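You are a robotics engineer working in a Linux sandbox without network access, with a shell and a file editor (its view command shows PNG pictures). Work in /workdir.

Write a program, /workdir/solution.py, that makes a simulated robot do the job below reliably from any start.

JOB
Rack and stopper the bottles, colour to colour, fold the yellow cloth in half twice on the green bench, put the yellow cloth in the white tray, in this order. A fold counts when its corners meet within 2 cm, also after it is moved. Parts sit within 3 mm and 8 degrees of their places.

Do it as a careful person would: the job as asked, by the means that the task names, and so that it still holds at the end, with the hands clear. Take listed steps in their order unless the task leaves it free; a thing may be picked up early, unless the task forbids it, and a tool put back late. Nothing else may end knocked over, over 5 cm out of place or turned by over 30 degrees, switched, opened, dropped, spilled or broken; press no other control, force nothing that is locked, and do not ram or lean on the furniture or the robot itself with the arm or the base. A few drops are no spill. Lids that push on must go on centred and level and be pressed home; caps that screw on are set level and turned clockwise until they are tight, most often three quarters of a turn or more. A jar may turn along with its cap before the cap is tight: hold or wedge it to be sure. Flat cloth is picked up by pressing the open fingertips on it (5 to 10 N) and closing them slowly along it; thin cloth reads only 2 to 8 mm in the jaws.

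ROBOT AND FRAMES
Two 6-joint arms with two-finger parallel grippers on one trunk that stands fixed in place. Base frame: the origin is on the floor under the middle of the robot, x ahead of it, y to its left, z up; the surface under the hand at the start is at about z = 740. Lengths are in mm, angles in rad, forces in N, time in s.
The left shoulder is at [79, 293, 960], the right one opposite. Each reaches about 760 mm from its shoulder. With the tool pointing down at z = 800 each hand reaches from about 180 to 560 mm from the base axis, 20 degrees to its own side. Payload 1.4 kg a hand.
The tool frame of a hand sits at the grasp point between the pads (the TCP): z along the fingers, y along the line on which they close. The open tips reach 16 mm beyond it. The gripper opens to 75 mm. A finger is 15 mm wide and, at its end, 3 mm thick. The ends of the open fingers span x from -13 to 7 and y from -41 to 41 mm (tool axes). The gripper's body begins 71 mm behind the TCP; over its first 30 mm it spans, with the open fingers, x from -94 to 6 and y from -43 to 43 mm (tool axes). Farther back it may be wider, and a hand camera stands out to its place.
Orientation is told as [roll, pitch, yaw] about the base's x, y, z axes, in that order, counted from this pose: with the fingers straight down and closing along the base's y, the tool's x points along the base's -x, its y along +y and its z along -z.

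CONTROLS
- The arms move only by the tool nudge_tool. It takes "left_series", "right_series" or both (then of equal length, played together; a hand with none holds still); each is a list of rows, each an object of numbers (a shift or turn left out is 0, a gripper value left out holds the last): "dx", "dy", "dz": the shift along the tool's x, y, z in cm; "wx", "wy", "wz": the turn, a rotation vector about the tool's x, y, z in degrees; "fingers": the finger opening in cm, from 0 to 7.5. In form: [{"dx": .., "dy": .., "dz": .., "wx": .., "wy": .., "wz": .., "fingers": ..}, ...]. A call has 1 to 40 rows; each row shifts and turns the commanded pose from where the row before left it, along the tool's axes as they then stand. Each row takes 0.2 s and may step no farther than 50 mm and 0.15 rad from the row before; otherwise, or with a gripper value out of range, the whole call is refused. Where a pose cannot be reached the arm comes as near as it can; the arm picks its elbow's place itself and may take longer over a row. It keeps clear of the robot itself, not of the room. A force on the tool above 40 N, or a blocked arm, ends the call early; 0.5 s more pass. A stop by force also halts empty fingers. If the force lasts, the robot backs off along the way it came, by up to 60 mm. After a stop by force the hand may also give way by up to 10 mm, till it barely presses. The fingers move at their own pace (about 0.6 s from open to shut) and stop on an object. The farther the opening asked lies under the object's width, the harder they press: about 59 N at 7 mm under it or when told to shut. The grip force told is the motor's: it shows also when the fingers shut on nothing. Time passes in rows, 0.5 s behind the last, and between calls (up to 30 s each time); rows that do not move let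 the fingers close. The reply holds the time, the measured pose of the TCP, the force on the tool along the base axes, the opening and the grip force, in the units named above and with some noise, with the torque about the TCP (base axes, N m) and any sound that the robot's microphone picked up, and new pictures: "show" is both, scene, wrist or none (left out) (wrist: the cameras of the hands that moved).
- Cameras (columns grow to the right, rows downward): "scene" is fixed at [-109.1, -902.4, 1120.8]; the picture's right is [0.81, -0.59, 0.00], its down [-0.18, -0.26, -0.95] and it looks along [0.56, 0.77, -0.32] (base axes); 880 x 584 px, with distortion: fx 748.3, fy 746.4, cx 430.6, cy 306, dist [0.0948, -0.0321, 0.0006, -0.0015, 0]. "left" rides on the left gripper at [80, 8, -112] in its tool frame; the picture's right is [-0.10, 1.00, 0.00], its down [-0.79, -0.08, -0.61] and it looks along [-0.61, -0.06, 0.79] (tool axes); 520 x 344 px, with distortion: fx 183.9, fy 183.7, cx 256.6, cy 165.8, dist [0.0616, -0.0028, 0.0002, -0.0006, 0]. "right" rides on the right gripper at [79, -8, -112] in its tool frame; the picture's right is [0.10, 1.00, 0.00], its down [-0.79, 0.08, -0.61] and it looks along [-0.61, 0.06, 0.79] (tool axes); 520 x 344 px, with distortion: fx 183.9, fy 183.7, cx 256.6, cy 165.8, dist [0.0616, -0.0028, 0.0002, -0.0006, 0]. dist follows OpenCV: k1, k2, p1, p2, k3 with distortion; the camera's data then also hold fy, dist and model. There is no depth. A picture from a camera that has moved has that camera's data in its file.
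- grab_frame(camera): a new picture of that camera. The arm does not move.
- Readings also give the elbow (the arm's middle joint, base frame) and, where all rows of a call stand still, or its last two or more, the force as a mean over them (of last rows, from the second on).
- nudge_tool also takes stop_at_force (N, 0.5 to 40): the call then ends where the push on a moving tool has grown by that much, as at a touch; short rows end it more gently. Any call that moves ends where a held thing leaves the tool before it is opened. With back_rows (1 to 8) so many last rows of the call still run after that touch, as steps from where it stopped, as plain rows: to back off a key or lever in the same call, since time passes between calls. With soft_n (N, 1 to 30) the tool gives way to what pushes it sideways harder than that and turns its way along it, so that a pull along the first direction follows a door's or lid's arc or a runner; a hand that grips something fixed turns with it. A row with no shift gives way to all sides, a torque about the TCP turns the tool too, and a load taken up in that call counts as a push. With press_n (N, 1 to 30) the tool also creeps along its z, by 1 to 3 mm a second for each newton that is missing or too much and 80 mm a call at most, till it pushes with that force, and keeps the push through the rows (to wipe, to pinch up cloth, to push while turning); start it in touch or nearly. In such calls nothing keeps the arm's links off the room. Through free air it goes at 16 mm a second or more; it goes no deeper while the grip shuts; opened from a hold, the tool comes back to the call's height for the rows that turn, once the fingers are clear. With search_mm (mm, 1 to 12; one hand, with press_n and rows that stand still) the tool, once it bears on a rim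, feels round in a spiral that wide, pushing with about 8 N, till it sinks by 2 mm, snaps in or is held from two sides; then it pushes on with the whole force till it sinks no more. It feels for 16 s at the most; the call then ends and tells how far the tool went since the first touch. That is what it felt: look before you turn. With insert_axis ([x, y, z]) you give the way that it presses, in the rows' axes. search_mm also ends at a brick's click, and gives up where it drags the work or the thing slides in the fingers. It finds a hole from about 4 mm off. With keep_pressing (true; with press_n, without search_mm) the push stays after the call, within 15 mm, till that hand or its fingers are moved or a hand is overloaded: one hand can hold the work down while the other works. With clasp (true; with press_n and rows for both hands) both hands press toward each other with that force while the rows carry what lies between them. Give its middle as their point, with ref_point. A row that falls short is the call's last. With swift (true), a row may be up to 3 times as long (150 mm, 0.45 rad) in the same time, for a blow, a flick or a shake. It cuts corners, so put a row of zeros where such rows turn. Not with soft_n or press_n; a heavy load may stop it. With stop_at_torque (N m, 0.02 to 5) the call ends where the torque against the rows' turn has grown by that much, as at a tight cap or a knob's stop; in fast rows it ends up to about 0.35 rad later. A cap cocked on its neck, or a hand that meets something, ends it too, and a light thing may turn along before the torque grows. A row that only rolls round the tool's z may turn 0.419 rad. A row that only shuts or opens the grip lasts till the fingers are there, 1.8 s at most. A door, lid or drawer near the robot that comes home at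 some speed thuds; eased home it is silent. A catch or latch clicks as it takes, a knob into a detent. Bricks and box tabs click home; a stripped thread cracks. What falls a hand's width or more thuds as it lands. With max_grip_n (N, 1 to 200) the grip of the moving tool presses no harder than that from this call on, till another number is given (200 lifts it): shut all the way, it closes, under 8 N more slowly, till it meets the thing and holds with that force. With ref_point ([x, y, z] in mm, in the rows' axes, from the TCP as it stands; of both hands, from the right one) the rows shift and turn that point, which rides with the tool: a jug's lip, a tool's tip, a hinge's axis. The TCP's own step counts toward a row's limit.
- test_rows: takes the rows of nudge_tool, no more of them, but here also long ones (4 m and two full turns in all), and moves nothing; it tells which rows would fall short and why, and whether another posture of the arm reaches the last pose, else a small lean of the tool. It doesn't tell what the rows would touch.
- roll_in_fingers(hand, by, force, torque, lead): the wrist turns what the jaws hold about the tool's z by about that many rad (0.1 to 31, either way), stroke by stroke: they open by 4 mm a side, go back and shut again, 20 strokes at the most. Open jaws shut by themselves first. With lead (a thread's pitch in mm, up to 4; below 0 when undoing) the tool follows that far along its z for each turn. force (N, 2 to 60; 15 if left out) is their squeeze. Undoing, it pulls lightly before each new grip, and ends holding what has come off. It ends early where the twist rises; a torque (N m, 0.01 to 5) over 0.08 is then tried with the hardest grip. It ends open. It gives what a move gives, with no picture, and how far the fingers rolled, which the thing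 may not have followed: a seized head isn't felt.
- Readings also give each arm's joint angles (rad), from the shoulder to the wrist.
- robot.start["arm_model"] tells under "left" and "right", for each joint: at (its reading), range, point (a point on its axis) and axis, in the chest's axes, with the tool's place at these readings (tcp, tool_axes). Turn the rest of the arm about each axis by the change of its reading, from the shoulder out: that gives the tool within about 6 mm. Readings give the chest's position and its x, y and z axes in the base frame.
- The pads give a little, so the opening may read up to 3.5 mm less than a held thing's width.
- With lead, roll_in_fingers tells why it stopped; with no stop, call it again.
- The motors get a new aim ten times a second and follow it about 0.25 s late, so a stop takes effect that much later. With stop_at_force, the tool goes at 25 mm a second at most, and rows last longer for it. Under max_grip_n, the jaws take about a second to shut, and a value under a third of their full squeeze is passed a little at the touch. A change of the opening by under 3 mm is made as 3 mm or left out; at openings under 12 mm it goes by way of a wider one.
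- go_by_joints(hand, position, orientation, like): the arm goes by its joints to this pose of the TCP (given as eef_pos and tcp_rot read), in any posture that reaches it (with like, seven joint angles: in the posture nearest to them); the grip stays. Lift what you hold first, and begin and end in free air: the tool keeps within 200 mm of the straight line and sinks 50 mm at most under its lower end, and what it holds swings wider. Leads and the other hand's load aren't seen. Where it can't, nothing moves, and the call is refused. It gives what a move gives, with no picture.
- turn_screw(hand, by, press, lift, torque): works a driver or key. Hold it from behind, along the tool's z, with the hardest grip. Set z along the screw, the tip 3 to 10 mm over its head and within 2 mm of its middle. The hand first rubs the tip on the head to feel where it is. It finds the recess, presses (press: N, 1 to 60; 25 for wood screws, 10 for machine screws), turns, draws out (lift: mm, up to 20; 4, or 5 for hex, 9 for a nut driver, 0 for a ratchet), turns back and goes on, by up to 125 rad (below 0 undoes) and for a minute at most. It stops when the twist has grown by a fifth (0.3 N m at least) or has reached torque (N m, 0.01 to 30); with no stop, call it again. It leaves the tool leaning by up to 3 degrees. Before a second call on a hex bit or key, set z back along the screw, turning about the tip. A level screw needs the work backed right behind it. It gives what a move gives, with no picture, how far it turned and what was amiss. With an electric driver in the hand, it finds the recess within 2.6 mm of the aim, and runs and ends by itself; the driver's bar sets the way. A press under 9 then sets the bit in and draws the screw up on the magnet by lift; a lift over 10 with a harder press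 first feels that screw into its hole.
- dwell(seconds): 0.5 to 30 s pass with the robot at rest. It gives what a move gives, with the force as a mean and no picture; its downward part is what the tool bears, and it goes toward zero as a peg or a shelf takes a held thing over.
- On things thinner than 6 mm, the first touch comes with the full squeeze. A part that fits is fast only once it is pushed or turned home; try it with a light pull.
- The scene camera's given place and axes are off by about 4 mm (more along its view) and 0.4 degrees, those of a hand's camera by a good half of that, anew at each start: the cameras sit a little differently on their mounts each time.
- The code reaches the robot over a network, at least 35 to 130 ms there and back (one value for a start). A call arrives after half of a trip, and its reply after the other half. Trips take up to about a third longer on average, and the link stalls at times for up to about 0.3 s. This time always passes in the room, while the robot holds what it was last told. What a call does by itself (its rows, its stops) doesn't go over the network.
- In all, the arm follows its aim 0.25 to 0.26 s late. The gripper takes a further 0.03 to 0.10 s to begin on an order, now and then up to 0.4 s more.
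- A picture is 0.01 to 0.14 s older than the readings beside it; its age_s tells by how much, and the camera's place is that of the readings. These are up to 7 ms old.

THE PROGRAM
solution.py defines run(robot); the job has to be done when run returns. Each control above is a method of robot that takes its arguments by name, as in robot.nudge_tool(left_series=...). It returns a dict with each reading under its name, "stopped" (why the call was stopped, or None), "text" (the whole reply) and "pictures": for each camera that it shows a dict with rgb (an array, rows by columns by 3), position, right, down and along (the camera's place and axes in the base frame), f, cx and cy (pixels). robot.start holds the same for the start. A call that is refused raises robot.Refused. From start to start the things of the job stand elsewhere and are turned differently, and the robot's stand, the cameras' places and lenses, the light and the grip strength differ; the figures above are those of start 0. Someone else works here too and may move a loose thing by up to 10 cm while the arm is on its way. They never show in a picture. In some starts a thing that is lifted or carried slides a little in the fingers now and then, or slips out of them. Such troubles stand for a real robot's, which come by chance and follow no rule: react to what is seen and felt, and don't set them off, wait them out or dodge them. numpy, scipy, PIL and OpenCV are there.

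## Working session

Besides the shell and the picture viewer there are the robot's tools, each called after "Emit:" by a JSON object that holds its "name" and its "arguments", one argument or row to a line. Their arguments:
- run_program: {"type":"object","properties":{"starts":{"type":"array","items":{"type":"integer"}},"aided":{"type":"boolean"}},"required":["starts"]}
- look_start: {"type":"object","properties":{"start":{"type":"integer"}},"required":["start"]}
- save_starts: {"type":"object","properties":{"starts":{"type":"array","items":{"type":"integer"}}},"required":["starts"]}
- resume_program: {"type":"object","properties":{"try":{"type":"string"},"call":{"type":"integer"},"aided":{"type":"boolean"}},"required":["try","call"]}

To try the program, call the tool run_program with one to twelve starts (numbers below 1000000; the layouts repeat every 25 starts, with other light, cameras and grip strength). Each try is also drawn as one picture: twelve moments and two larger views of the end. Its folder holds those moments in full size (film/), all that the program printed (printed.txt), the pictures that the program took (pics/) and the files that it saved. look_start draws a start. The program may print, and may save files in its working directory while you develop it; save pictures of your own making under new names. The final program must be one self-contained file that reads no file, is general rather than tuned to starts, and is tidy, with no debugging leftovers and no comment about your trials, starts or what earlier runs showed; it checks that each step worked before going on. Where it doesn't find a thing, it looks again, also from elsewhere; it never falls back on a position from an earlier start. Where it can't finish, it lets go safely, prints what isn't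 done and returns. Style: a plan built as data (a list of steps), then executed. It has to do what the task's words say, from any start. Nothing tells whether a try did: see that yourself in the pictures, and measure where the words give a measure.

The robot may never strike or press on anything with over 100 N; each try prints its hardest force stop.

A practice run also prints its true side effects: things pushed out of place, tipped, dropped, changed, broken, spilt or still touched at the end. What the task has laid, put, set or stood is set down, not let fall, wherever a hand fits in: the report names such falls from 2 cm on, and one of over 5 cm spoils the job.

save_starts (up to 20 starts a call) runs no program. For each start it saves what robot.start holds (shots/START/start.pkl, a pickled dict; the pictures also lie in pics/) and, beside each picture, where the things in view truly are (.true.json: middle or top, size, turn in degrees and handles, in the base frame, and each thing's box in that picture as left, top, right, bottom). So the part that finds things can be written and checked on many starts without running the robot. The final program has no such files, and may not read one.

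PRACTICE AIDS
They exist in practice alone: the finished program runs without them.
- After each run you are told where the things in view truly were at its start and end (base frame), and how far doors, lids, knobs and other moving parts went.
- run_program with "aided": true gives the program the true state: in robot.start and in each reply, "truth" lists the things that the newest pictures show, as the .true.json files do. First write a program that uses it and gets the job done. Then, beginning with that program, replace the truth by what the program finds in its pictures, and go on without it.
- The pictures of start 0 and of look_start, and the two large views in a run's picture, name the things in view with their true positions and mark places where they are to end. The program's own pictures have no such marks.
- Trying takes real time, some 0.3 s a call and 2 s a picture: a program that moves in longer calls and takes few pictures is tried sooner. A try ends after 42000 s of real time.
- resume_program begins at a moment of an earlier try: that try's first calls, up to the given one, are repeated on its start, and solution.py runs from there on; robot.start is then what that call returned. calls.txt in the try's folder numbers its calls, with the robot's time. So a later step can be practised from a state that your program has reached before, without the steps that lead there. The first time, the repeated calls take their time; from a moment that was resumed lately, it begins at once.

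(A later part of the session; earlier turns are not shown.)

View /workdir/pics/a.png

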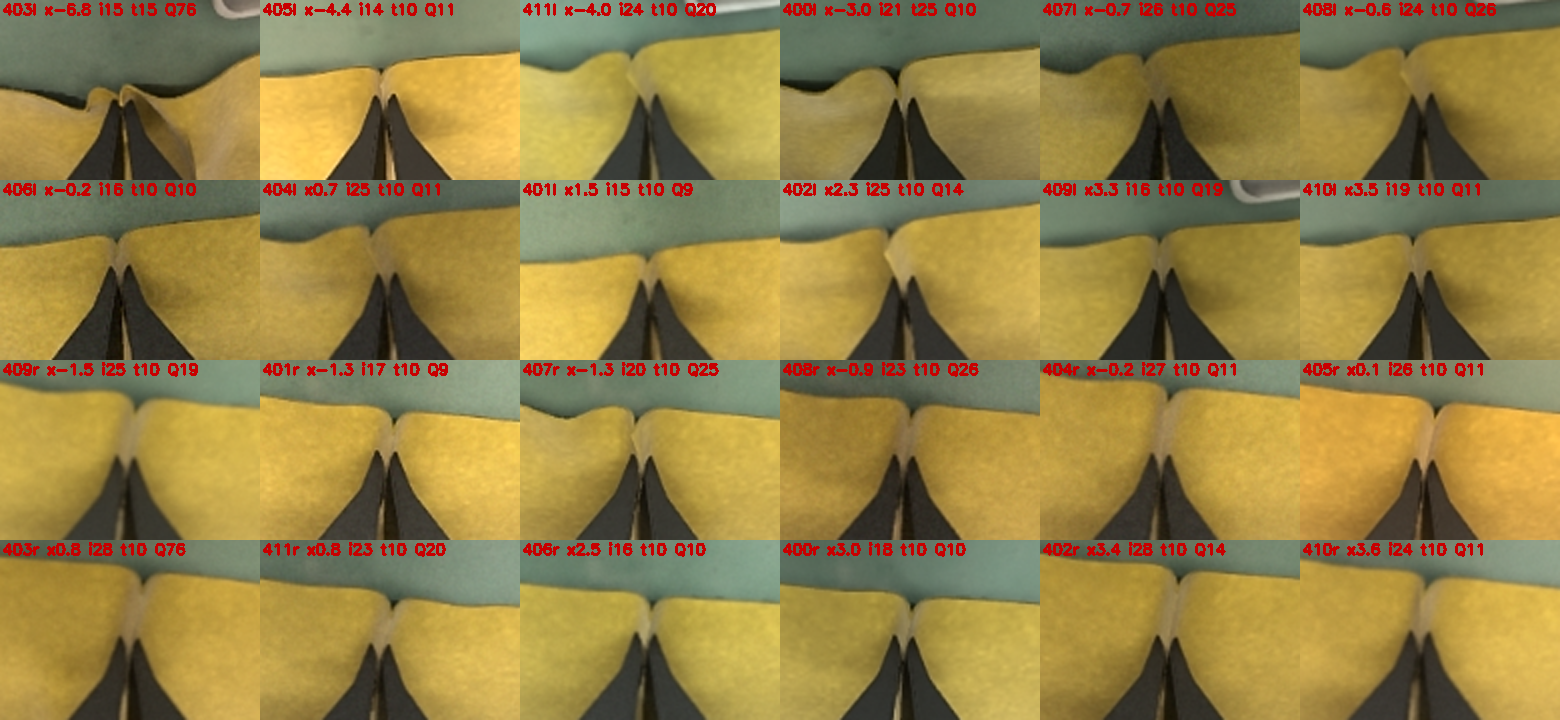

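```bash
cd /workdir; cp dev/old/final_137.py solution.py; cmp solution.py dev/old/final_137.py && echo same; wc solution.py; python3 -m py_compile solution.py && echo compiles; grep -n "open(\|pickle\|truth\|imwrite\|np.save\|np.load" solution.py | head; ls; ls dev
```

```text
same
 1933 10884 91933 solution.py
compiles
__pycache__
dev
pics
runs
shots
solution.py
start0
a1.py
a1v.py
build.sh
c.sh
c1.py
c2.py
c3.py
c4.py
c5.py
cal1.py
cal2.py
cal3.py
cal4.py
cal5.py
cal6.py
d.sh
d1.py
d2.py
d3.py
dbg.py
e1.py
e10.py
e11.py
e12.py
e13.py
e14.py
e2.py
e3.py
e4.py
e5.py
e5b.py
e6.py
e6b.py
e7.py
e8.py
e9.py
ed.py
f1.py
f2.py
g.sh
g1.py
g10.py
g11.py
g12.py
g13.py
g14.py
g15.py
g16.py
g17.py
g18.py
g19.py
g2.py
g3.py
g4.py
g5.py
g6.py
g7.py
g8.py
g9.py
h.sh
hooks.py
kin0.py
l2.sh
last.sh
log0.py
m.sh
m1_base.py
m2_vision.py
m3_world.py
m4_motion.py
m5_bottles.py
m6_cloth.py
m7_plan.py
old
p.sh
par.py
plot.py
poses5.pkl
pre.py
probe.py
qc5.pkl
r.sh
raw.py
s.sh
sc.py
sh.py
sheet.py
sv.py
t_a.py
t_b.py
t_c.py
t_f.py
t_f2.py
t_fall.py
t_fall2.py
t_fall3.py
t_fall4.py
t_fall5.py
t_ik.py
t_j.py
t_k.py
t_l.py
t_m.py
t_p.py
t_q.py
t_r.py
t_r2.py
t_reach.py
t_s.py
t_tray.py
t_tray2.py
t_tray3.py
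t_w.py
t_wb.py
t_wb2.py
t_wb3.py
t_x.py
two.py
v.py
v.sh
v3.py
v3.sh
v4.py
v5.py
vis0.py
w.py
way.py
x_cloth.py
```

```bash
cd /workdir; grep -n "#" solution.py | head -120; echo; grep -n "^def \|^class " solution.py | wc -l; tail -n 130 solution.py
```

```text
22:# ---------------------------------------------------------------- geometry
87:# ---------------------------------------------------------------- arms
112:        # The readings are nearly right in position in the middle of the reach, whatever the joints' offsets.
250:# ---------------------------------------------------------------- pictures
423:# ---------------------------------------------------------------- things
614:# ---------------------------------------------------------------- the world as estimated
995:# ---------------------------------------------------------------- moving and looking
1114:# ---------------------------------------------------------------- bottles and stoppers
1407:        # The camera tells distance poorly; the rim's height tells it better.
1534:# ---------------------------------------------------------------- the cloth
1794:    # The hanging ends skim the bench, the stiff first crease last, until they all trail; then the hand comes down.
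1846:    # The cloth never hangs free, which would let its inner layers sag; it trails into line with the tray.
1857:# ---------------------------------------------------------------- the job

88
def scoop(cell, arm, foot, heading):
    """Slide the lower finger under the raised crease and shut the upper one on it."""
    def lower_tip(width):
        return TIP - [0, width / 2 + 3, 0]

    def at(back, height, width=SCOOP_OPENING):
        return tip_at(foot - back * toward(heading + 90), height, SCOOP_TILT, heading, SCOOP_ROLL, lower_tip(width))

    cell.move(arm, at(24, 50), fingers=SCOOP_OPENING)
    cell.move(arm, at(24, 8), step=10)
    cell.move(arm, at(24, 0), step=4, free=False)
    cell.push([arm], 3)
    cell.world.touch(arm, lower_tip(SCOOP_OPENING), BENCH, 0.5)
    cell.push([arm], 0)
    cell.move(arm, at(24, 8), step=4)
    cell.move(arm, at(17, 4), at(0, 2.7), step=4, free=False)
    widths = [*np.linspace(SCOOP_OPENING, 12, 8)[1:], 6, 0]
    postures, leads = arm.plan([at(0, 4 - 2 * width / SCOOP_OPENING, width) for width in widths for _ in range(2)])
    rows, arm.lead = arm.rows_to(postures, leads), leads[-1]
    for row, width in zip(rows[::2], widths):
        row["fingers"] = width / 10
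    cell.world.forget_cloth((12, 9, 5, 7))
    with suppress(Trouble):
        cell.send({arm: rows}, max_grip_n=200)
    shut_on_cloth(cell, [arm])


def lay_in_tray(cell):
    """Take the folded cloth by its crease and draw it over the rim into the tray."""
    world, arm, tray = cell.world, cell.right, cell.world["white tray"]
    if not all(corner.known for corner in world.corners[:2]):
        check_quartered(cell)
    near_right, far_right = world.cloth[:2]
    heading = bearing(far_right - near_right)
    foot = (near_right + far_right) / 2 + 8 * toward(heading + 90)
    along = (np.degrees(tray.place[3]) + 45) % 90 - 45

    def station(ahead, left, height, roll):
        point = tray.foot[:2] + ahead * toward(along) + left * toward(along + 90)
        tilt = arm.least_tilt(lambda tilt: [tip_at(point, height, tilt, along, roll)])
        return tip_at(point, height, max(tilt, SCOOP_TILT), along, roll)

    # The cloth never hangs free, which would let its inner layers sag; it trails into line with the tray.
    course = [tip_at(foot, 30, SCOOP_TILT, heading, SCOOP_ROLL), station(-30, 175, 52, 42), station(15, 135, 72, 35),
              station(15, -10, 58, 30), station(5, -75, 22, 25)]
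    scoop(cell, arm, foot, heading)
    for goal in course:
        cell.trace([{arm: goal}], step=10)
    cell.grip([arm], 26)
    world.forget_cloth((13, 13, 8, 8))
    cell.rise(arm, BENCH + 100, step=12)


# ---------------------------------------------------------------- the job

class Step(NamedTuple):
    name: str
    act: Callable
    check: Callable
    about: tuple = ()
    tries: int = 4


def check_parts_found(cell):
    if not all(thing.known for thing in parts(cell.world)):
        raise Trouble("not all parts were found")


PLAN = [
    Step("find the rack, the bottles and the stoppers", find_parts, check_parts_found, tries=2),
    *[Step(f"rack the {colour} bottle", fit, check_fit, (f"{colour} bottle",), 6) for colour in COLOURS],
    *[Step(f"stopper the {colour} bottle", fit, check_fit, (f"{colour} stopper",), 6) for colour in COLOURS],
    Step("find the cloth and the tray", find_cloth_and_tray, check_flat, tries=2),
    Step("fold the cloth in half", fold_lengthwise, check_halved),
    Step("fold the cloth in half again", fold_across, check_quartered),
    Step("put the cloth in the white tray", lay_in_tray, check_in_tray),
]


def let_go(cell):
    """Set down what the fingers hold, open them and lift the hands clear."""
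    for arm in cell.arms.values():
        if arm.push:
            cell.push([arm], 0)
    arm = cell.left
    if arm.load and fits(arm, arm.load.thing):
        set_down(cell)
    if arm.load:
        thing = arm.load.thing
        thing.place[:2] = held_foot(arm)[:2]
        arm.load, thing.held = None, False
        cell.world.unseat(thing)
    for arm in cell.arms.values():
        if arm.pose[2, 3] < BENCH + 165:
            if arm.width < 52:
                cell.grip([arm], arm.width + 20)
            cell.rise(arm, BENCH + 170, step=15)


def attempt(cell, action, step):
    """Run a step's action or its check; after trouble, say so and let go. True if there was none."""
    try:
        action(cell, *step.about)
        return True
    except Trouble as trouble:
        print(f"Trying to {step.name}: {trouble}.")
    for _ in range(3):
        with suppress(Trouble):
            let_go(cell)
            break
    return False


def carry_out(cell, step):
    """Do a step until its check finds it done; True if it is."""
    for _ in range(step.tries):
        attempt(cell, step.act, step)
        if attempt(cell, step.check, step):
            return True
    return False


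def run(robot):
    cell, left_to_do = Cell(robot), list(PLAN)
    while left_to_do and carry_out(cell, left_to_do[0]):
        left_to_do.pop(0)
    with suppress(Trouble):
        let_go(cell)
        cell.park(cell.left, cell.right)
    print("Not done: " + "; ".join(step.name for step in left_to_do) + "." if left_to_do else "The job is done.")
```

```bash
cd /workdir/dev; cat m6_cloth.py
```

```text
# ---------------------------------------------------------------- the cloth

TIP = np.array([5.0, 0.0, 16.0])
SINGLE_PINCH, DOUBLE_PINCH, SCOOP_OPENING = 42.0, 54.0, 36.0
TWO_LAYERS = 2.6
SIDE_INSET, HEM_INSET = 20.0, 39.0
PINCH_TILT, HANG_TILT, HANG_YAW, HANG_ROLL, SCOOP_TILT, SCOOP_ROLL = 10, 25, 13, 12, 15, 48
EVERYTHING = ("ring", "bottle", "stopper", "tray", "corner")


def tip_at(point, height, tilt, heading, roll=0.0, tip=TIP):
    """The tool's pose with its fingertips over a point, this high over the bench."""
    axes = aim(tilt, heading, roll)
    return pose(np.r_[point[:2], BENCH + height] - axes @ tip, axes)


def tip_of(arm):
    return apply(arm.pose, TIP)


def cloth_size(world):
    """The cloth's depth away from the robot and its width."""
    near_right, far_right, far_left, near_left = world.cloth
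    return np.linalg.norm([far_right + far_left - near_right - near_left,
                           near_left + far_left - near_right - far_right], axis=1) / 2


def cloth_heading(world):
    near_right, far_right, far_left, near_left = world.cloth
    return bearing(near_left + far_left - near_right - far_right) - 90


def find_tray(cell):
    """Find the white tray and look at it from several sides, which also tells how the right arm is off."""
    arm, tray = cell.right, cell.world["white tray"]
    cell.rise(arm, BENCH + 170)
    for y in (-380, -260, -480, -140):
        cell.move(arm, pose([400, y, BENCH + 210], aim(12, 0)), fingers=75)
        tray.known = False
        cell.look(arm, ["corner"])
        cell.look(arm, ["tray"])
        if tray.seen:
            break
    else:
        raise Trouble("cannot find the white tray")
    for back, left, height, tilt, heading in ((110, -50, 150, 5, 40), (50, 70, 170, 20, -40), (120, 100, 190, 15, 15)):
        goal = pose(tray.foot + [-back, left, height], aim(tilt, heading))
        if arm.room(goal) > 8:
            cell.move(arm, goal)
            cell.look(arm, ["tray", "corner"])


def find_cloth(cell, arm, looks=1, corners=4):
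    """Look at the cloth from one place after another until so many corners, the right ones first, were seen."""
    world, wanted = cell.world, cell.world.corners[:corners]
    for corner in world.corners:
        corner.sightings = 0
    cell.rise(arm, BENCH + 170)
    for ahead, aside in ((20, 0.3), (-10, 0), (50, 0.15), (-40, 0.45), (80, 0), (20, -0.15), (-70, 0.2), (20, 0.6)):
        x, y = world.cloth_edge
        spot = np.array([max(x + ahead, 255), y + aside * (arm.base[1] - y), BENCH + 190])
        goal = pose(spot, aim(20, 0, -np.clip((arm.base[1] - spot[1]) / 25, -15, 15)))
        if arm.room(goal) > 8:
            cell.move(arm, goal, fingers=12)
            rim = cell.look(arm, EVERYTHING).cloth_rim()[0]
            if len(rim):
                world.cloth_rim = rim[:, :2]
                world.cloth_edge = rim[:, 0].min(), (rim[:, 1].min() + rim[:, 1].max()) / 2
            if all(corner.sightings >= looks for corner in wanted):
                return
    if not all(corner.sightings for corner in wanted):
        raise Trouble("cannot find the corners of the cloth")


def find_cloth_and_tray(cell):
    world = cell.world
    world.forget_cloth()
    world.cloth_edge = world.cloth_edge or tuple(world["blue ring"].foot[:2] - [70, 320])
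    cell.park(cell.right)
    find_cloth(cell, cell.left)
    cell.park(cell.left)
    find_tray(cell)
    cell.park(cell.right)


def cloth_is(world, shares, tolerance):
    """Whether the cloth's depth and width are these shares of what they were when it lay open."""
    return np.all(np.abs(cloth_size(world) - world.flat_size * shares) < tolerance)


def check_flat(cell):
    """The cloth must lie open, as a rectangle."""
    world = cell.world
    if not (world.cloth_known and world["white tray"].sightings > 1):
        raise Trouble("the cloth or the tray was not found")
    near_right, far_right, far_left, near_left = world.cloth
    world.flat_size = cloth_size(world)
    if np.linalg.norm(near_right + far_left - far_right - near_left) > 25 or world.flat_size.min() < 150:
        raise Trouble("the cloth does not lie open")


def check_halved(cell):
    find_cloth(cell, cell.right)
    if not cloth_is(cell.world, (0.5, 1), (14, 25)):
        raise Trouble("the cloth does not lie folded in half")


def check_quartered(cell):
    """The cloth must reach as far along the second crease, and away from it, as a quarter does."""
    world = cell.world
    find_cloth(cell, cell.right, looks=2, corners=2)
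    heading = bearing(world.cloth[1] - world.cloth[0])
    size = np.array([np.linalg.norm(world.cloth[1] - world.cloth[0]),
                     np.percentile((world.cloth_rim - world.cloth[0]) @ toward(heading + 90), 85)])
    if np.any(np.abs(size - world.flat_size / 2) > 35):
        raise Trouble("the cloth does not lie folded in four")


def check_in_tray(cell):
    """All that is seen of the cloth must lie within the tray's rim."""
    arm, tray = cell.right, cell.world["white tray"]
    cell.rise(arm, BENCH + 170)
    spot = tray.foot + [-90, 20, 190]
    cell.move(arm, pose(spot, aim(15, 0)), fingers=12)
    rim = cell.look(arm, ["tray"]).cloth_rim(BENCH + TRAY_FLOOR + 5)[0]
    inside = np.all(np.abs(apply(inverse(tray.frame), rim)[:, :2]) < TRAY_HALF, axis=1)
    if len(rim) < 100 or inside.mean() < 0.98:
        raise Trouble("the cloth does not lie within the tray")


def press_on(cell, spots, tilts, opening, force):
    """Set the open fingertips on the cloth and press; spots() tells each hand's point and heading."""
    world, arms = cell.world, list(tilts)
    drift = {arm: np.zeros(2) for arm in arms}

    def goals(height, roll=0):
        return {arm: tip_at(point - drift[arm], height, tilts[arm], heading, -roll * np.sin(np.radians(heading)))
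                for arm, (point, heading) in spots().items() if arm in arms}

    for height, roll in ((130, 15), (70, 5), (30, 0)):
        cell.move_both(goals(height, roll), fingers=opening)
        cell.look_both(arms, EVERYTHING)
        if not world.cloth_known:
            raise Trouble("the cloth has moved")
    for attempt in range(8):
        cell.move_both(goals(10), step=10)
        cell.move_both(goals(1), step=4, free=False)
        cell.push(arms, force)
        for arm in arms:
            world.touch(arm, TIP, BENCH + 1.5, 1.5)
        cell.look_both(arms, ["corner"])
        misses = {arm: tip_of(arm)[:2] - point for arm, (point, _) in spots().items()}
        arms = [arm for arm in arms if abs(misses[arm] @ arm.pose[:2, 1]) > 1.8 + 0.2 * attempt
                or np.linalg.norm(misses[arm]) > 7]
        if not arms:
            return cell.push(list(tilts), force)
        for arm in arms:
            drift[arm] += 0.6 * misses[arm]
        cell.push(arms, 0)
        cell.move_both({arm: shifted(arm.pose, UP * 25) for arm in arms}, step=10)
    raise Trouble("cannot set the fingers on the middle of the cloth")


def shut_on_cloth(cell, arms):
    """Shut the fingers; they must end with cloth between them."""
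    for _ in range(3):
        with suppress(Trouble):
            cell.grip(arms, 0, rows=3, max_grip_n=200)
            break
    if not all(1.2 < arm.width < 9 for arm in arms):
        raise Trouble("the fingers did not get hold of the cloth")


def expect_cloth(cell, shares, tolerance):
    """Look for the cloth if it was handled since; it must lie as the step needs it."""
    if not cell.world.cloth_known:
        find_cloth(cell, cell.right)
    if not cloth_is(cell.world, shares, tolerance):
        raise Trouble("the cloth lies rumpled")


def fold_lengthwise(cell):
    """With both hands, lift the cloth by its middle line and lay it down with the crease toward the robot."""
    world, left, right = cell.world, cell.left, cell.right

    def spots():
        near_right, far_right, far_left, near_left = world.cloth
        heading = cloth_heading(world)
        inward = SIDE_INSET * toward(heading + 90)
        return {left: ((near_left + far_left) / 2 - inward, heading - 90),
                right: ((near_right + far_right) / 2 + inward, heading + 90)}

    def course(arm, point, heading, tilt):
        side = 1 if arm is left else -1
        y = world.cloth[:, 1].mean() + side * span / 2
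        return [tip_at(point, 30, tilt, heading), tip_at(point, 100, tilt, heading, 12 * side)] + [
            tip_at((x, y), height, tilt, -90 * side, roll * side) for x, height, roll in
            ((505, 160, 20), (505, 160, 20), (490, 132, 20), (440, 122, 20), (380, 90, 15), (290, 10, 0))]

    expect_cloth(cell, (1, 1), (45, 25))
    cell.park(left, right)
    span = cloth_size(world)[1] - 2 * SIDE_INSET
    tilts = {arm: arm.least_tilt(lambda tilt: course(arm, *spot, tilt)) for arm, spot in spots().items()}
    press_on(cell, spots, tilts, SINGLE_PINCH, 6)
    headings = {arm: heading for arm, (_, heading) in spots().items()}
    span = np.linalg.norm(tip_of(left) - tip_of(right))
    courses = {arm: course(arm, tip_of(arm), headings[arm], tilts[arm]) for arm in tilts}
    world.forget_cloth()
    shut_on_cloth(cell, tilts)
    cell.push(tilts, 0)
    for station in zip(*courses.values()):
        cell.trace([dict(zip(courses, station))])
    cell.grip(tilts, 24)
    world.forget_cloth((5, 3, 3, 5))
    world.cloth_edge = tuple((tip_of(left) + tip_of(right))[:2] / 2)
    cell.move_both({arm: shifted(arm.pose, UP * 100) for arm in tilts}, step=12)
    cell.look_both(tilts, ["corner"])
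    cell.park(left, right)


def fold_across(cell):
    """With the right hand, lift the doubled cloth by its middle and lay it down with the crease to the right."""
    world, arm = cell.world, cell.right

    def spots():
        heading = cloth_heading(world)
        return {arm: (world.cloth[1:3].mean(0) - HEM_INSET * toward(heading) + 2 * toward(heading + 90), heading)}

    cell.move(cell.left, pose([230, 480, BENCH + 200], aim(10, 30)))
    expect_cloth(cell, (0.5, 1), (20, 60))
    press_on(cell, spots, {arm: PINCH_TILT}, DOUBLE_PINCH, 7)
    raise_ridge(cell, arm)
    lay_across(cell, arm)


def raise_ridge(cell, arm):
    """Draw both layers up into a ridge; the fingers then only rest on the bench."""
    with suppress(Trouble):
        cell.grip([arm], 24, rows=1, max_grip_n=200)
    cell.push([arm], 1)


def lay_across(cell, arm):
    world, heading = cell.world, cloth_heading(cell.world)
    world.forget_cloth((5, 3, 3, 5))
    shut_on_cloth(cell, [arm])
    if arm.width < TWO_LAYERS:
        with suppress(Trouble):
            cell.grip([arm], SINGLE_PINCH)
        raise Trouble("the fingers got hold of the upper layer only")
    cell.push([arm], 0)
    point = tip_of(arm)[:2]

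    def hanging(left, height, yaw=-HANG_YAW):
        """The hand leans as the cloth wants to hang, so that no pleat forms, and rolls no more than it must."""
        poses = [tip_at(point + [0, left], height, HANG_TILT, yaw, roll) for roll in range(HANG_ROLL, 45, 3)]
        return next((goal for goal in poses if arm.room(goal) > 15), poses[-1])

    lift = [tip_at(point, 30, PINCH_TILT, heading), tip_at(point + [0, 20], 120, HANG_TILT, heading, 10),
            hanging(70, 198), hanging(160, 198), hanging(155, 188)]
    # The hanging ends skim the bench, the stiff first crease last, until they all trail; then the hand comes down.
    lay = [hanging(70, 160), hanging(-45, 118, HANG_YAW), tip_at(point - [0, 140], 12, PINCH_TILT, 4, 32)]
    for stations in (lift, lay):
        cell.trace([{arm: station} for station in stations], step=9)
    cell.grip([arm], 24)
    world.forget_cloth((12, 9, 5, 7))
    world.cloth_edge = tuple(tip_of(arm)[:2] + [-75, 80])
    cell.rise(arm, BENCH + 125, step=12)


def scoop(cell, arm, foot, heading):
    """Slide the lower finger under the raised crease and shut the upper one on it."""
    def lower_tip(width):
        return TIP - [0, width / 2 + 3, 0]

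    def at(back, height, width=SCOOP_OPENING):
        return tip_at(foot - back * toward(heading + 90), height, SCOOP_TILT, heading, SCOOP_ROLL, lower_tip(width))

    cell.move(arm, at(24, 50), fingers=SCOOP_OPENING)
    cell.move(arm, at(24, 8), step=10)
    cell.move(arm, at(24, 0), step=4, free=False)
    cell.push([arm], 3)
    cell.world.touch(arm, lower_tip(SCOOP_OPENING), BENCH, 0.5)
    cell.push([arm], 0)
    cell.move(arm, at(24, 8), step=4)
    cell.move(arm, at(17, 4), at(0, 2.7), step=4, free=False)
    widths = [*np.linspace(SCOOP_OPENING, 12, 8)[1:], 6, 0]
    postures, leads = arm.plan([at(0, 4 - 2 * width / SCOOP_OPENING, width) for width in widths for _ in range(2)])
    rows, arm.lead = arm.rows_to(postures, leads), leads[-1]
    for row, width in zip(rows[::2], widths):
        row["fingers"] = width / 10
    cell.world.forget_cloth((12, 9, 5, 7))
    with suppress(Trouble):
        cell.send({arm: rows}, max_grip_n=200)
    shut_on_cloth(cell, [arm])


def lay_in_tray(cell):
    """Take the folded cloth by its crease and draw it over the rim into the tray."""
    world, arm, tray = cell.world, cell.right, cell.world["white tray"]
    if not all(corner.known for corner in world.corners[:2]):
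        check_quartered(cell)
    near_right, far_right = world.cloth[:2]
    heading = bearing(far_right - near_right)
    foot = (near_right + far_right) / 2 + 8 * toward(heading + 90)
    along = (np.degrees(tray.place[3]) + 45) % 90 - 45

    def station(ahead, left, height, roll):
        point = tray.foot[:2] + ahead * toward(along) + left * toward(along + 90)
        tilt = arm.least_tilt(lambda tilt: [tip_at(point, height, tilt, along, roll)])
        return tip_at(point, height, max(tilt, SCOOP_TILT), along, roll)

    # The cloth never hangs free, which would let its inner layers sag; it trails into line with the tray.
    course = [tip_at(foot, 30, SCOOP_TILT, heading, SCOOP_ROLL), station(-30, 175, 52, 42), station(15, 135, 72, 35),
              station(15, -10, 58, 30), station(5, -75, 22, 25)]
    scoop(cell, arm, foot, heading)
    for goal in course:
        cell.trace([{arm: goal}], step=10)
    cell.grip([arm], 26)
    world.forget_cloth((13, 13, 8, 8))
    cell.rise(arm, BENCH + 100, step=12)
```

```bash
cd /workdir/dev; cat build.sh; echo ----; cat c.sh; echo ----; cat c1.py; echo ----; cat a1.py; echo ----; cat a1v.py; echo; ls ../runs | tail -12
```

```text
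#!/bin/bash
# build.sh final | build.sh "tail files" [run call]
cd /workdir/dev
if [ "$1" = final ]; then cat m[0-9]_*.py > ../solution.py
else (cat m[0-9]_*.py | sed 's/^def run(robot):/def main(robot):/'; cat hooks.py $1) > ../solution.py; fi
if [ -n "$2" ]; then python3 - $2 $3 >> ../solution.py <<'P'
import sys,pickle,glob,zlib,base64
d=glob.glob('/workdir/runs/%s*'%sys.argv[1])[0]; s=dict(pickle.load(open(d+'/log.pkl','rb'))[0][2]); p=s.pop('pictures',None)
if p:
    from dbg import colour_gains; s['gains']={k:colour_gains(p[k]).tolist() for k in ('left','right')}
s.setdefault('gains',dict(left=[1,1,1],right=[1,1,1]))
print('SNAPSHOT = %r'%base64.b64encode(zlib.compress(pickle.dumps((pickle.load(open(d+'/frozen.pkl','rb'))[int(sys.argv[2])],s)))).decode())
P
fi
python3 -m py_compile ../solution.py && wc -l ../solution.py; date
----
#!/bin/bash
# one line per start for cloth runs
python3 - "$@" <<'Q'
import sys,glob,re,numpy as np
for r in sys.argv[1:]:
  for d in sorted(glob.glob('/workdir/runs/%s*'%r), key=lambda d:int(d.split('start')[1])):
    t=open(d+'/printed.txt').read().replace('np.float64',''); o=[d.split('/')[-1].replace('_start','/')]
    m=re.search(r'RESULT (\{.*\})',t); o.append(m.group(1).replace("'",'').replace(' ','') if m else '')
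    for m in list(re.finditer(r'RESULT half.*rel \[\[(-?\d+),(-?\d+),.*?\],\[(-?\d+),(-?\d+),.*?\],\[(-?\d+),(-?\d+)',t))[:1]:
        v=list(map(int,m.groups())); o.append('f1 R%d,%d L%d,%d'%(v[2]-v[0],v[3]-v[1],v[4],v[5]))
    for m in re.finditer(r'RESULT inset (.*)',t):
        v=np.array(eval(m[1])); o.append('in%.0f,%.0f'%(v[[0,3],0].mean(),v[[0,3],1].mean()))
    for m in re.finditer(r'RESULT pinch 2 .*\]\] (\S+) (\d+) true (.*)',t):
        v=np.array(eval(m[3])); o.append('p %.0f,%.0f/%.0f,%.0f w%s'%(v[[0,3],0].mean(),(v[0,1]-v[3,1])/2,v[1:3,0].mean(),(v[1,1]-v[2,1])/2,m[1]))
    o+=['s%s'%m[1] for m in re.finditer(r'RESULT scoop (\S+)',t)]
    w=re.findall(r'RESULT way .* (\S+)\n',t)
    if w: o[-1]+='>'+w[-1]
    for k in ('quarter','end'):
        for m in list(re.finditer(r'RESULT %s(.*)rel (\S+) FAR (\d+)'%k,t))[:1]:
            o.append('%s %s'%(k[0].upper(),m[3])+' '+re.sub(r',-?\d+\]',']',m[2])[1:-1]+(' h%.0f'%float(re.search(r'\] (\S+) at',m[1])[1]) if k=='quarter' else ''))
    o+= [l[9:100] for l in t.split('\n') if re.search('^Trying|Error|^Not done|FAILED|MOVED',l)][:2]
    print(' | '.join(o))
Q
----
def main(robot):
    cell = Cell(robot); find_parts(cell); go_on(cell, 7)
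----
_press0 = press_on; OFF = {}
def press_on(cell, spots, tilts, opening, force):
    if len(tilts) == 1: return _press0(cell, spots, tilts, opening, force)
    def moved():
        return {a: (p + np.array([OFF[a.side][0], OFF[a.side][1] * (-1 if a.side == 'left' else 1)]), h) for a, (p, h) in spots().items()}
    _press0(cell, moved, tilts, opening, force)
    C = true_corners()
    for a, (i, j) in ((cell.left, (3, 2)), (cell.right, (0, 1))):
        est = spots()[a][0]; d = tip_of(a)[:2] - est
        print('RESULT spot', a.side, 'dx %.1f inset %.1f tilt %d' % (d[0], SIDE_INSET + d[1] * (-1 if a.side == 'left' else 1), tilts[a]))
    TRUE['open'] = C
_shut1 = shut_on_cloth
def shut_on_cloth(cell, arms):
    _shut1(cell, arms)
    if len(arms) == 2:
        cell.send({a: [{}] for a in arms}, show='wrist')
        for a in arms: cv2.imwrite('pinch_%s.png' % a.side, np.asarray(cell.reply['pictures'][a.side]['rgb'])[..., ::-1])
        print('RESULT drawn', (true_corners() - TRUE['open'])[:, :2].round().astype(int).tolist())
def main(robot):
    rng = np.random.default_rng(int(abs(robot.start['pictures']['scene']['position'][0]) * 10))
    for s in SIDES: OFF[s] = rng.uniform(-5.5, 5.5), rng.uniform(-7, 9)
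    cell = Cell(robot); find_parts(cell); go_on(cell, 7, 10)
----
import sys,glob,re,cv2,numpy as np
rows=[]
for r in sys.argv[1:]:
  for d in sorted(glob.glob('/workdir/runs/%s_*'%r)):
    t=open(d+'/printed.txt').read()
    for s in ('left','right'):
        m=re.findall(r'RESULT spot %s dx (\S+) inset (\S+) tilt (\d+)'%s,t); I=cv2.imread(d+'/pinch_%s.png'%s)
        if m and I is not None:
            q=re.search(r'RESULT quarter.*FAR (\d+)',t)
            rows.append((s,float(m[-1][0]),I[95:185,195:325],'%s%s x%s i%.0f t%s Q%s'%(d[-3:],s[0],m[-1][0],float(m[-1][1]),m[-1][2],q and q[1])))
rows.sort(key=lambda r:r[:2]); ims=[]
for _,_,I,l in rows:
    I=cv2.resize(I,None,fx=2,fy=2,interpolation=cv2.INTER_CUBIC); cv2.putText(I,l,(2,14),0,0.5,(0,0,200),2); ims.append(I)
while len(ims)%6: ims.append(ims[0]*0)
cv2.imwrite('/workdir/pics/a.png',np.vstack([np.hstack(ims[k:k+6]) for k in range(0,len(ims),6)]))

144_start400
144_start401
144_start402
144_start403
144_start404
144_start405
144_start406
144_start407
144_start408
144_start409
144_start410
144_start411
```

```bash
cd /workdir/dev; ./c.sh 144; for d in ../runs/144_*; do echo -n "${d: -3} "; grep "RESULT spot" $d/printed.txt | sed 's/RESULT spot //' | tr '\n' '|'; echo; done; echo; cat hooks.py | head -120
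```

```text
144/400 |  | f1 R5,-2 L3,0 | in37,2 | Q 10 [-5,-3],[-2,-7],[3,1] h-25
144/401 |  | f1 R4,-3 L2,0 | in37,2 | Q 9 [-2,-4],[1,-8],[2,0] h-24
144/402 |  | f1 R6,-2 L3,1 | in36,2 | Q 14 [-1,-6],[3,-10],[4,3] h-24
144/403 |  | f1 R8,-8 L19,-7 | in28,10 | Q 76 [34,-20],[-8,-76],[26,-17] h-17
144/404 |  | f1 R6,-2 L2,1 | in35,1 | Q 11 [-4,-3],[-1,-7],[2,3] h-24
144/405 |  | f1 R6,-1 L3,1 | in34,-0 | Q 11 [-8,0],[-3,-8],[3,0] h-16
144/406 |  | f1 R6,-2 L3,0 | in38,1 | Q 10 [-8,1],[-4,-4],[2,1] h-23
144/407 |  | f1 R296,1 L286,7 | in39,3 | Q 25 [11,-17],[14,-20],[3,2] h-15 |  fold the cloth in half: the fingers did not get hold of the cloth. |  fold the cloth in half: the cloth does not lie folded in half.
144/408 |  | f1 R8,-1 L2,1 | in32,-2 | Q 26 [-11,4],[-3,-2],[13,-6] h-16
144/409 |  | f1 R6,-1 L3,0 | in32,-0 | Q 19 [-11,8],[-7,1],[5,-3] h-24
144/410 |  | f1 R4,-2 L1,1 | in37,2 | Q 11 [-5,-2],[-2,-6],[3,3] h-23
144/411 |  | f1 R7,-3 L6,-1 | in32,0 | Q 20 [0,-7],[7,-15],[13,-15] h-22
400 left dx -3.0 inset 21.3 tilt 25|right dx 3.0 inset 17.9 tilt 10|
401 left dx 1.5 inset 14.8 tilt 10|right dx -1.3 inset 17.2 tilt 10|
402 left dx 2.3 inset 24.7 tilt 10|right dx 3.4 inset 28.5 tilt 10|
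403 left dx -6.8 inset 15.3 tilt 15|right dx 0.8 inset 28.2 tilt 10|
404 left dx 0.7 inset 25.0 tilt 10|right dx -0.2 inset 26.8 tilt 10|
405 left dx -4.4 inset 14.4 tilt 10|right dx 0.1 inset 25.7 tilt 10|
406 left dx -0.2 inset 15.9 tilt 10|right dx 2.5 inset 16.5 tilt 10|
407 left dx 0.3 inset 27.0 tilt 10|right dx -1.3 inset 21.4 tilt 10|left dx -0.7 inset 26.3 tilt 10|right dx -1.3 inset 20.5 tilt 10|
408 left dx -0.6 inset 23.5 tilt 10|right dx -0.9 inset 23.1 tilt 10|
409 left dx 3.3 inset 16.4 tilt 10|right dx -1.5 inset 24.8 tilt 10|
410 left dx 3.5 inset 19.4 tilt 10|right dx 3.6 inset 24.4 tilt 10|
411 left dx -4.0 inset 23.5 tilt 10|right dx 0.8 inset 23.2 tilt 10|



# ---- development only
import pickle, time, copy, sys, traceback, json
np.set_printoptions(suppress=True, linewidth=220, precision=1)
LOG = []; T0 = time.time()
def _caller():
    f = sys._getframe(2); names = []
    while f and len(names) < 5:
        n = f.f_code.co_name
        if n not in ('send', 'glide', '_send', '<listcomp>', 'run', 'main', '_observe') and not n.startswith('_'): names.append('%s:%d' % (n, f.f_lineno) if names else n)
        if n == 'run': break
        f = f.f_back
    return '<'.join(names[:3])
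PAR = globals().get('PAR', {}); TRUE = {}; VERBOSE = [True]
def truth_list(r):
    t = r.get('truth') or []
    if isinstance(t, dict): t = [x for v in t.values() for x in (v if isinstance(v, list) else [v])]
    return [x for x in t if isinstance(x, dict) and 'name' in x]
def true_corners():
    t = TRUE['cloth']; return np.array(t['own_corners'], float)
def spread():
    if 'cloth' not in TRUE: return ''
    C = true_corners(); return 'at %s rel %s FAR %.0f' % (C[3].astype(int), str((C - C[3])[:3].astype(int).tolist()).replace(' ', ''), max(np.linalg.norm(a - b) for a in C for b in C))
def rel(arm, thing=None):
    thing = thing or (arm.load and arm.load.thing)
    if not thing or 'bottle rack' not in TRUE: return ''
    t = TRUE.get(thing.colour + (' density bottle' if thing.kind == 'bottle' else ' stopper'))
    if t is None: return ''
    if thing.kind == 'bottle':
        r = TRUE['bottle rack']; a = np.radians(r['yaw'] + 90); k = ['black', 'blue', 'red'].index(thing.colour) - 1
        to = np.array(r['centre']) + turn([0, 0, a]) @ [5, 72 * k, 13]
    else: to = np.array(TRUE[thing.colour + ' density bottle']['centre']) + [0, 0, 39]
    return 'TRUE %s tilt %s' % (to - np.r_[t['centre'][:2], t['foot_top_z'][0]], t.get('tilt'))
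def snap(cell, *arms):
    cell.send({arm: [{}] for arm in arms}, show='both'); freeze(cell)
_send0 = Cell.send
NCALL = [0]
def _send(self, rows, **o):
    NCALL[0] += 1
    failed = None
    try: _send0(self, rows, **o)
    except Trouble as t: failed = t; print('TROUBLE', str(t)[:150])
    r = self.reply
    s = '#%d %.0fs %s' % (NCALL[0], r['time'], _caller())
    for a in rows:
        z = a.pose[:3, 2]
        s += ' %s%s t%.0f w%.1f F%s' % (a.side[0].upper(), a.pose[:3, 3], np.degrees(np.arccos(-z[2])), a.width, a.force.round())
        if a.load: s += ' foot%s' % held_foot(a)
    if r['stopped']: s += ' STOPPED ' + str(r['stopped'])
    extra = [l for l in r['text'].split('\n') if not l.startswith(('left_', 'right_', 'time', 'chest', 'left joints', 'right joints'))]
    print(s, ' | '.join(extra)[:300])
    for t in truth_list(r):
        old = TRUE.get(t['name']); TRUE[t['name']] = t
        if old and 'centre' in t and t['name'] != 'yellow cloth' and not any(a.load and a.load.thing.name == t['name'].replace('density ', '') for a in self.arms.values()):
            if np.linalg.norm(np.subtract(t['centre'], old['centre'])) > 2.5: print('   MOVED', t['name'], old['centre'], t['centre'], t.get('yaw'), t.get('tilt'))
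    for t in truth_list(r):
        if t['name'] == 'yellow cloth':
            TRUE['cloth'] = t
            key = 'own_corners'
            line_ = '   CLOTH %s %s' % (np.array(t[key]).round().astype(int).tolist(), {k: v for k, v in t.items() if k not in (key, 'name', 'box', 'boxes', 'seen in')} if VERBOSE[0] else '')
            if line_ != TRUE.get('last'): print(line_[:600])
            TRUE['last'] = line_; VERBOSE[0] = False; break
    LOG.append(('send', NCALL[0], {k: v for k, v in r.items() if k != 'pictures'}, {a.side: (a.pose, a.command) for a in self.arms.values()}, r.get('pictures', {}) if o.get('show') == 'both' else {}))
    freeze(self)
    if failed: raise failed
Cell.send = _send
_observe0 = World.observe
def _all(o): return dict(o.things, **{c.name: c for c in o.corners})
def _plain(o):
    return dict(extra=(o.cloth_edge, o.flat_size, o.cloth_rim), state=o.state.copy(), cover=o.cover.copy(), mounted=[a.side for a in o.mounted], last={a.side: v for a, v in o.last.items()},
        things={n: {k: (v.name if isinstance(v, Thing) else copy.deepcopy(v)) for k, v in vars(t).items() if k != 'place'} for n, t in _all(o).items()},
        arms={s: dict(q=a.q, read=a.read, width=a.width, load=a.load and (a.load.thing.name, a.load.frame.copy(), a.load.cover.copy())) for s, a in o.arms.items()})
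def _observe(self, arm, picture, *a, **k):
    LOG.append(('look', NCALL[0], arm.side, picture, _plain(self), a))
    before = arm.pose; v = _observe0(self, arm, picture, *a, **k); g = gap(before, arm.pose)
    print('   seen', ''.join('X' if t.seen else '.' for t in self.things.values()), ' '.join(('%s%s' % ('*' * c.seen, (c.foot - [0, 0, BENCH]).round().astype(int))) if c.known else '-' for c in self.corners) if a and 'corner' in a[0] else '', 'corr', g[:3], np.degrees(g[3:]),
          ('load %s%s %s ax %s' % (arm.load.seen, ' SLID' * arm.load.slid, arm.load.frame[:3, 3], np.degrees((arm.pose @ arm.load.frame)[:2, 2]))) if arm.load else '')
    return v
World.observe = _observe
FROZEN = {}
def freeze(cell):
    d = _plain(cell.world)
    d['armvars'] = {s: copy.deepcopy({k: v for k, v in vars(a).items() if k not in ('error', 'load')}) for s, a in cell.arms.items()}
    d['true'] = dict(TRUE); d['n'] = NCALL[0]
    FROZEN[NCALL[0]] = d
def thaw(robot):
    import base64, zlib
    p, start = pickle.loads(zlib.decompress(base64.b64decode(SNAPSHOT)))
    class R0: pass
    g = start.pop("gains"); start["pictures"] = g; f = colour_gains; globals()["colour_gains"] = lambda p: np.array(p)
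    r0 = R0(); r0.start = start; cell = Cell(r0); globals()["colour_gains"] = f; cell.robot = robot; cell.reply = robot.start; W = cell.world; arms = cell.arms
    W.cloth_edge, W.flat_size, W.cloth_rim = (*p['extra'], None)[:3]
    W.state[:] = p['state']; W.cover = p['cover'].copy(); W.mounted = {arms[s] for s in p['mounted']}; W.last = {arms[s]: v for s, v in p['last'].items()}
    for n, d in p['things'].items():
        for k, v in d.items(): setattr(_all(W)[n], k, W[v] if k in ('seat', 'guest') and v else v)
    for s, a in arms.items():
        vars(a).update(p['armvars'][s]); d = p['arms'][s]
        if d['load']: a.load = Load(W[d['load'][0]], d['load'][1].copy()); a.load.cover = d['load'][2].copy()
    TRUE.update(p['true']); NCALL[0] = p['n']; start['gains'] = start.pop('pictures'); LOG[0] = ('start', 0, start)
    return cell
for _name in ('glide', 'grip', 'look_both'):
    def _wrap(f):
        def _g(self, *a, **k):
            freeze(self); r = f(self, *a, **k); freeze(self); return r
        return _g
    setattr(Cell, _name, _wrap(getattr(Cell, _name)))
def _after(name, say):
    f = globals()[name]
    def _g(cell, *a, **k):
        try: return f(cell, *a, **k)
        finally:
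            try: say(cell, *a)
            except Exception as e: print('hook', name, repr(e)[:60])
    globals()[name] = _g
    PLAN[:] = [s._replace(check=_g) if s.check is f else s for s in PLAN]
_after('check_halved', lambda c: print('RESULT half', cloth_size(c.world), cloth_heading(c.world), spread()))
_after('check_quartered', lambda c: print('RESULT quarter', [0], bearing(c.world.cloth[1] - c.world.cloth[0]), spread()))
_after('check_in_tray', lambda c: print('RESULT end', spread()))
_after('scoop', lambda c, *a: print('RESULT scoop', c.right.width, spread()))
```

```bash
cd /workdir/dev; ./c.sh 12 13 14 2>/dev/null | python3 -c "
import sys,re,collections
rows=[]
for l in sys.stdin:
    m=re.search(r'^(\d+)/(\d+).*\| in(-?\d+),(-?\d+) .*Q (\d+)',l)
    e=re.search(r'\| E (\d+)',l)
    if m and int(m[1])>=122: rows.append((int(m[3]),int(m[4]),int(m[5]),int(e[1]) if e else None,m[1]))
by=collections.defaultdict(list)
for r in rows: by[r[0]].append('%d%s(%s)'%(r[2],'>%d'%r[3] if r[3] else '',r[4]))
for k in sorted(by): print(k,' '.join(by[k]))
"
```

```text
28 76(144)
32 15>14(135) 26(144) 19(144) 20(144)
33 14>15(129)
34 11>14(124) 13>7(124) 11>9(124) 11>8(124) 13>10(124) 12>16(129) 11(144)
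35 12>21(124) 12>6(129) 11(144)
36 9>8(124) 14>14(124) 13>18(124) 14>16(124) 12>31(124) 12>12(124) 12>6(129) 11>13(129) 9>5(129) 13>15(129) 10>5(129) 11>7(129) 11>9(129) 39>36(135) 12>8(135) 14(144)
37 9>8(135) 10(144) 9(144) 11(144)
38 14>16(135) 8>9(135) 10(144)
39 15>12(129) 13>14(135) 25(144)
40 14>7(135)
41 9>5(135)
42 14>9(135) 13>15(135)
```

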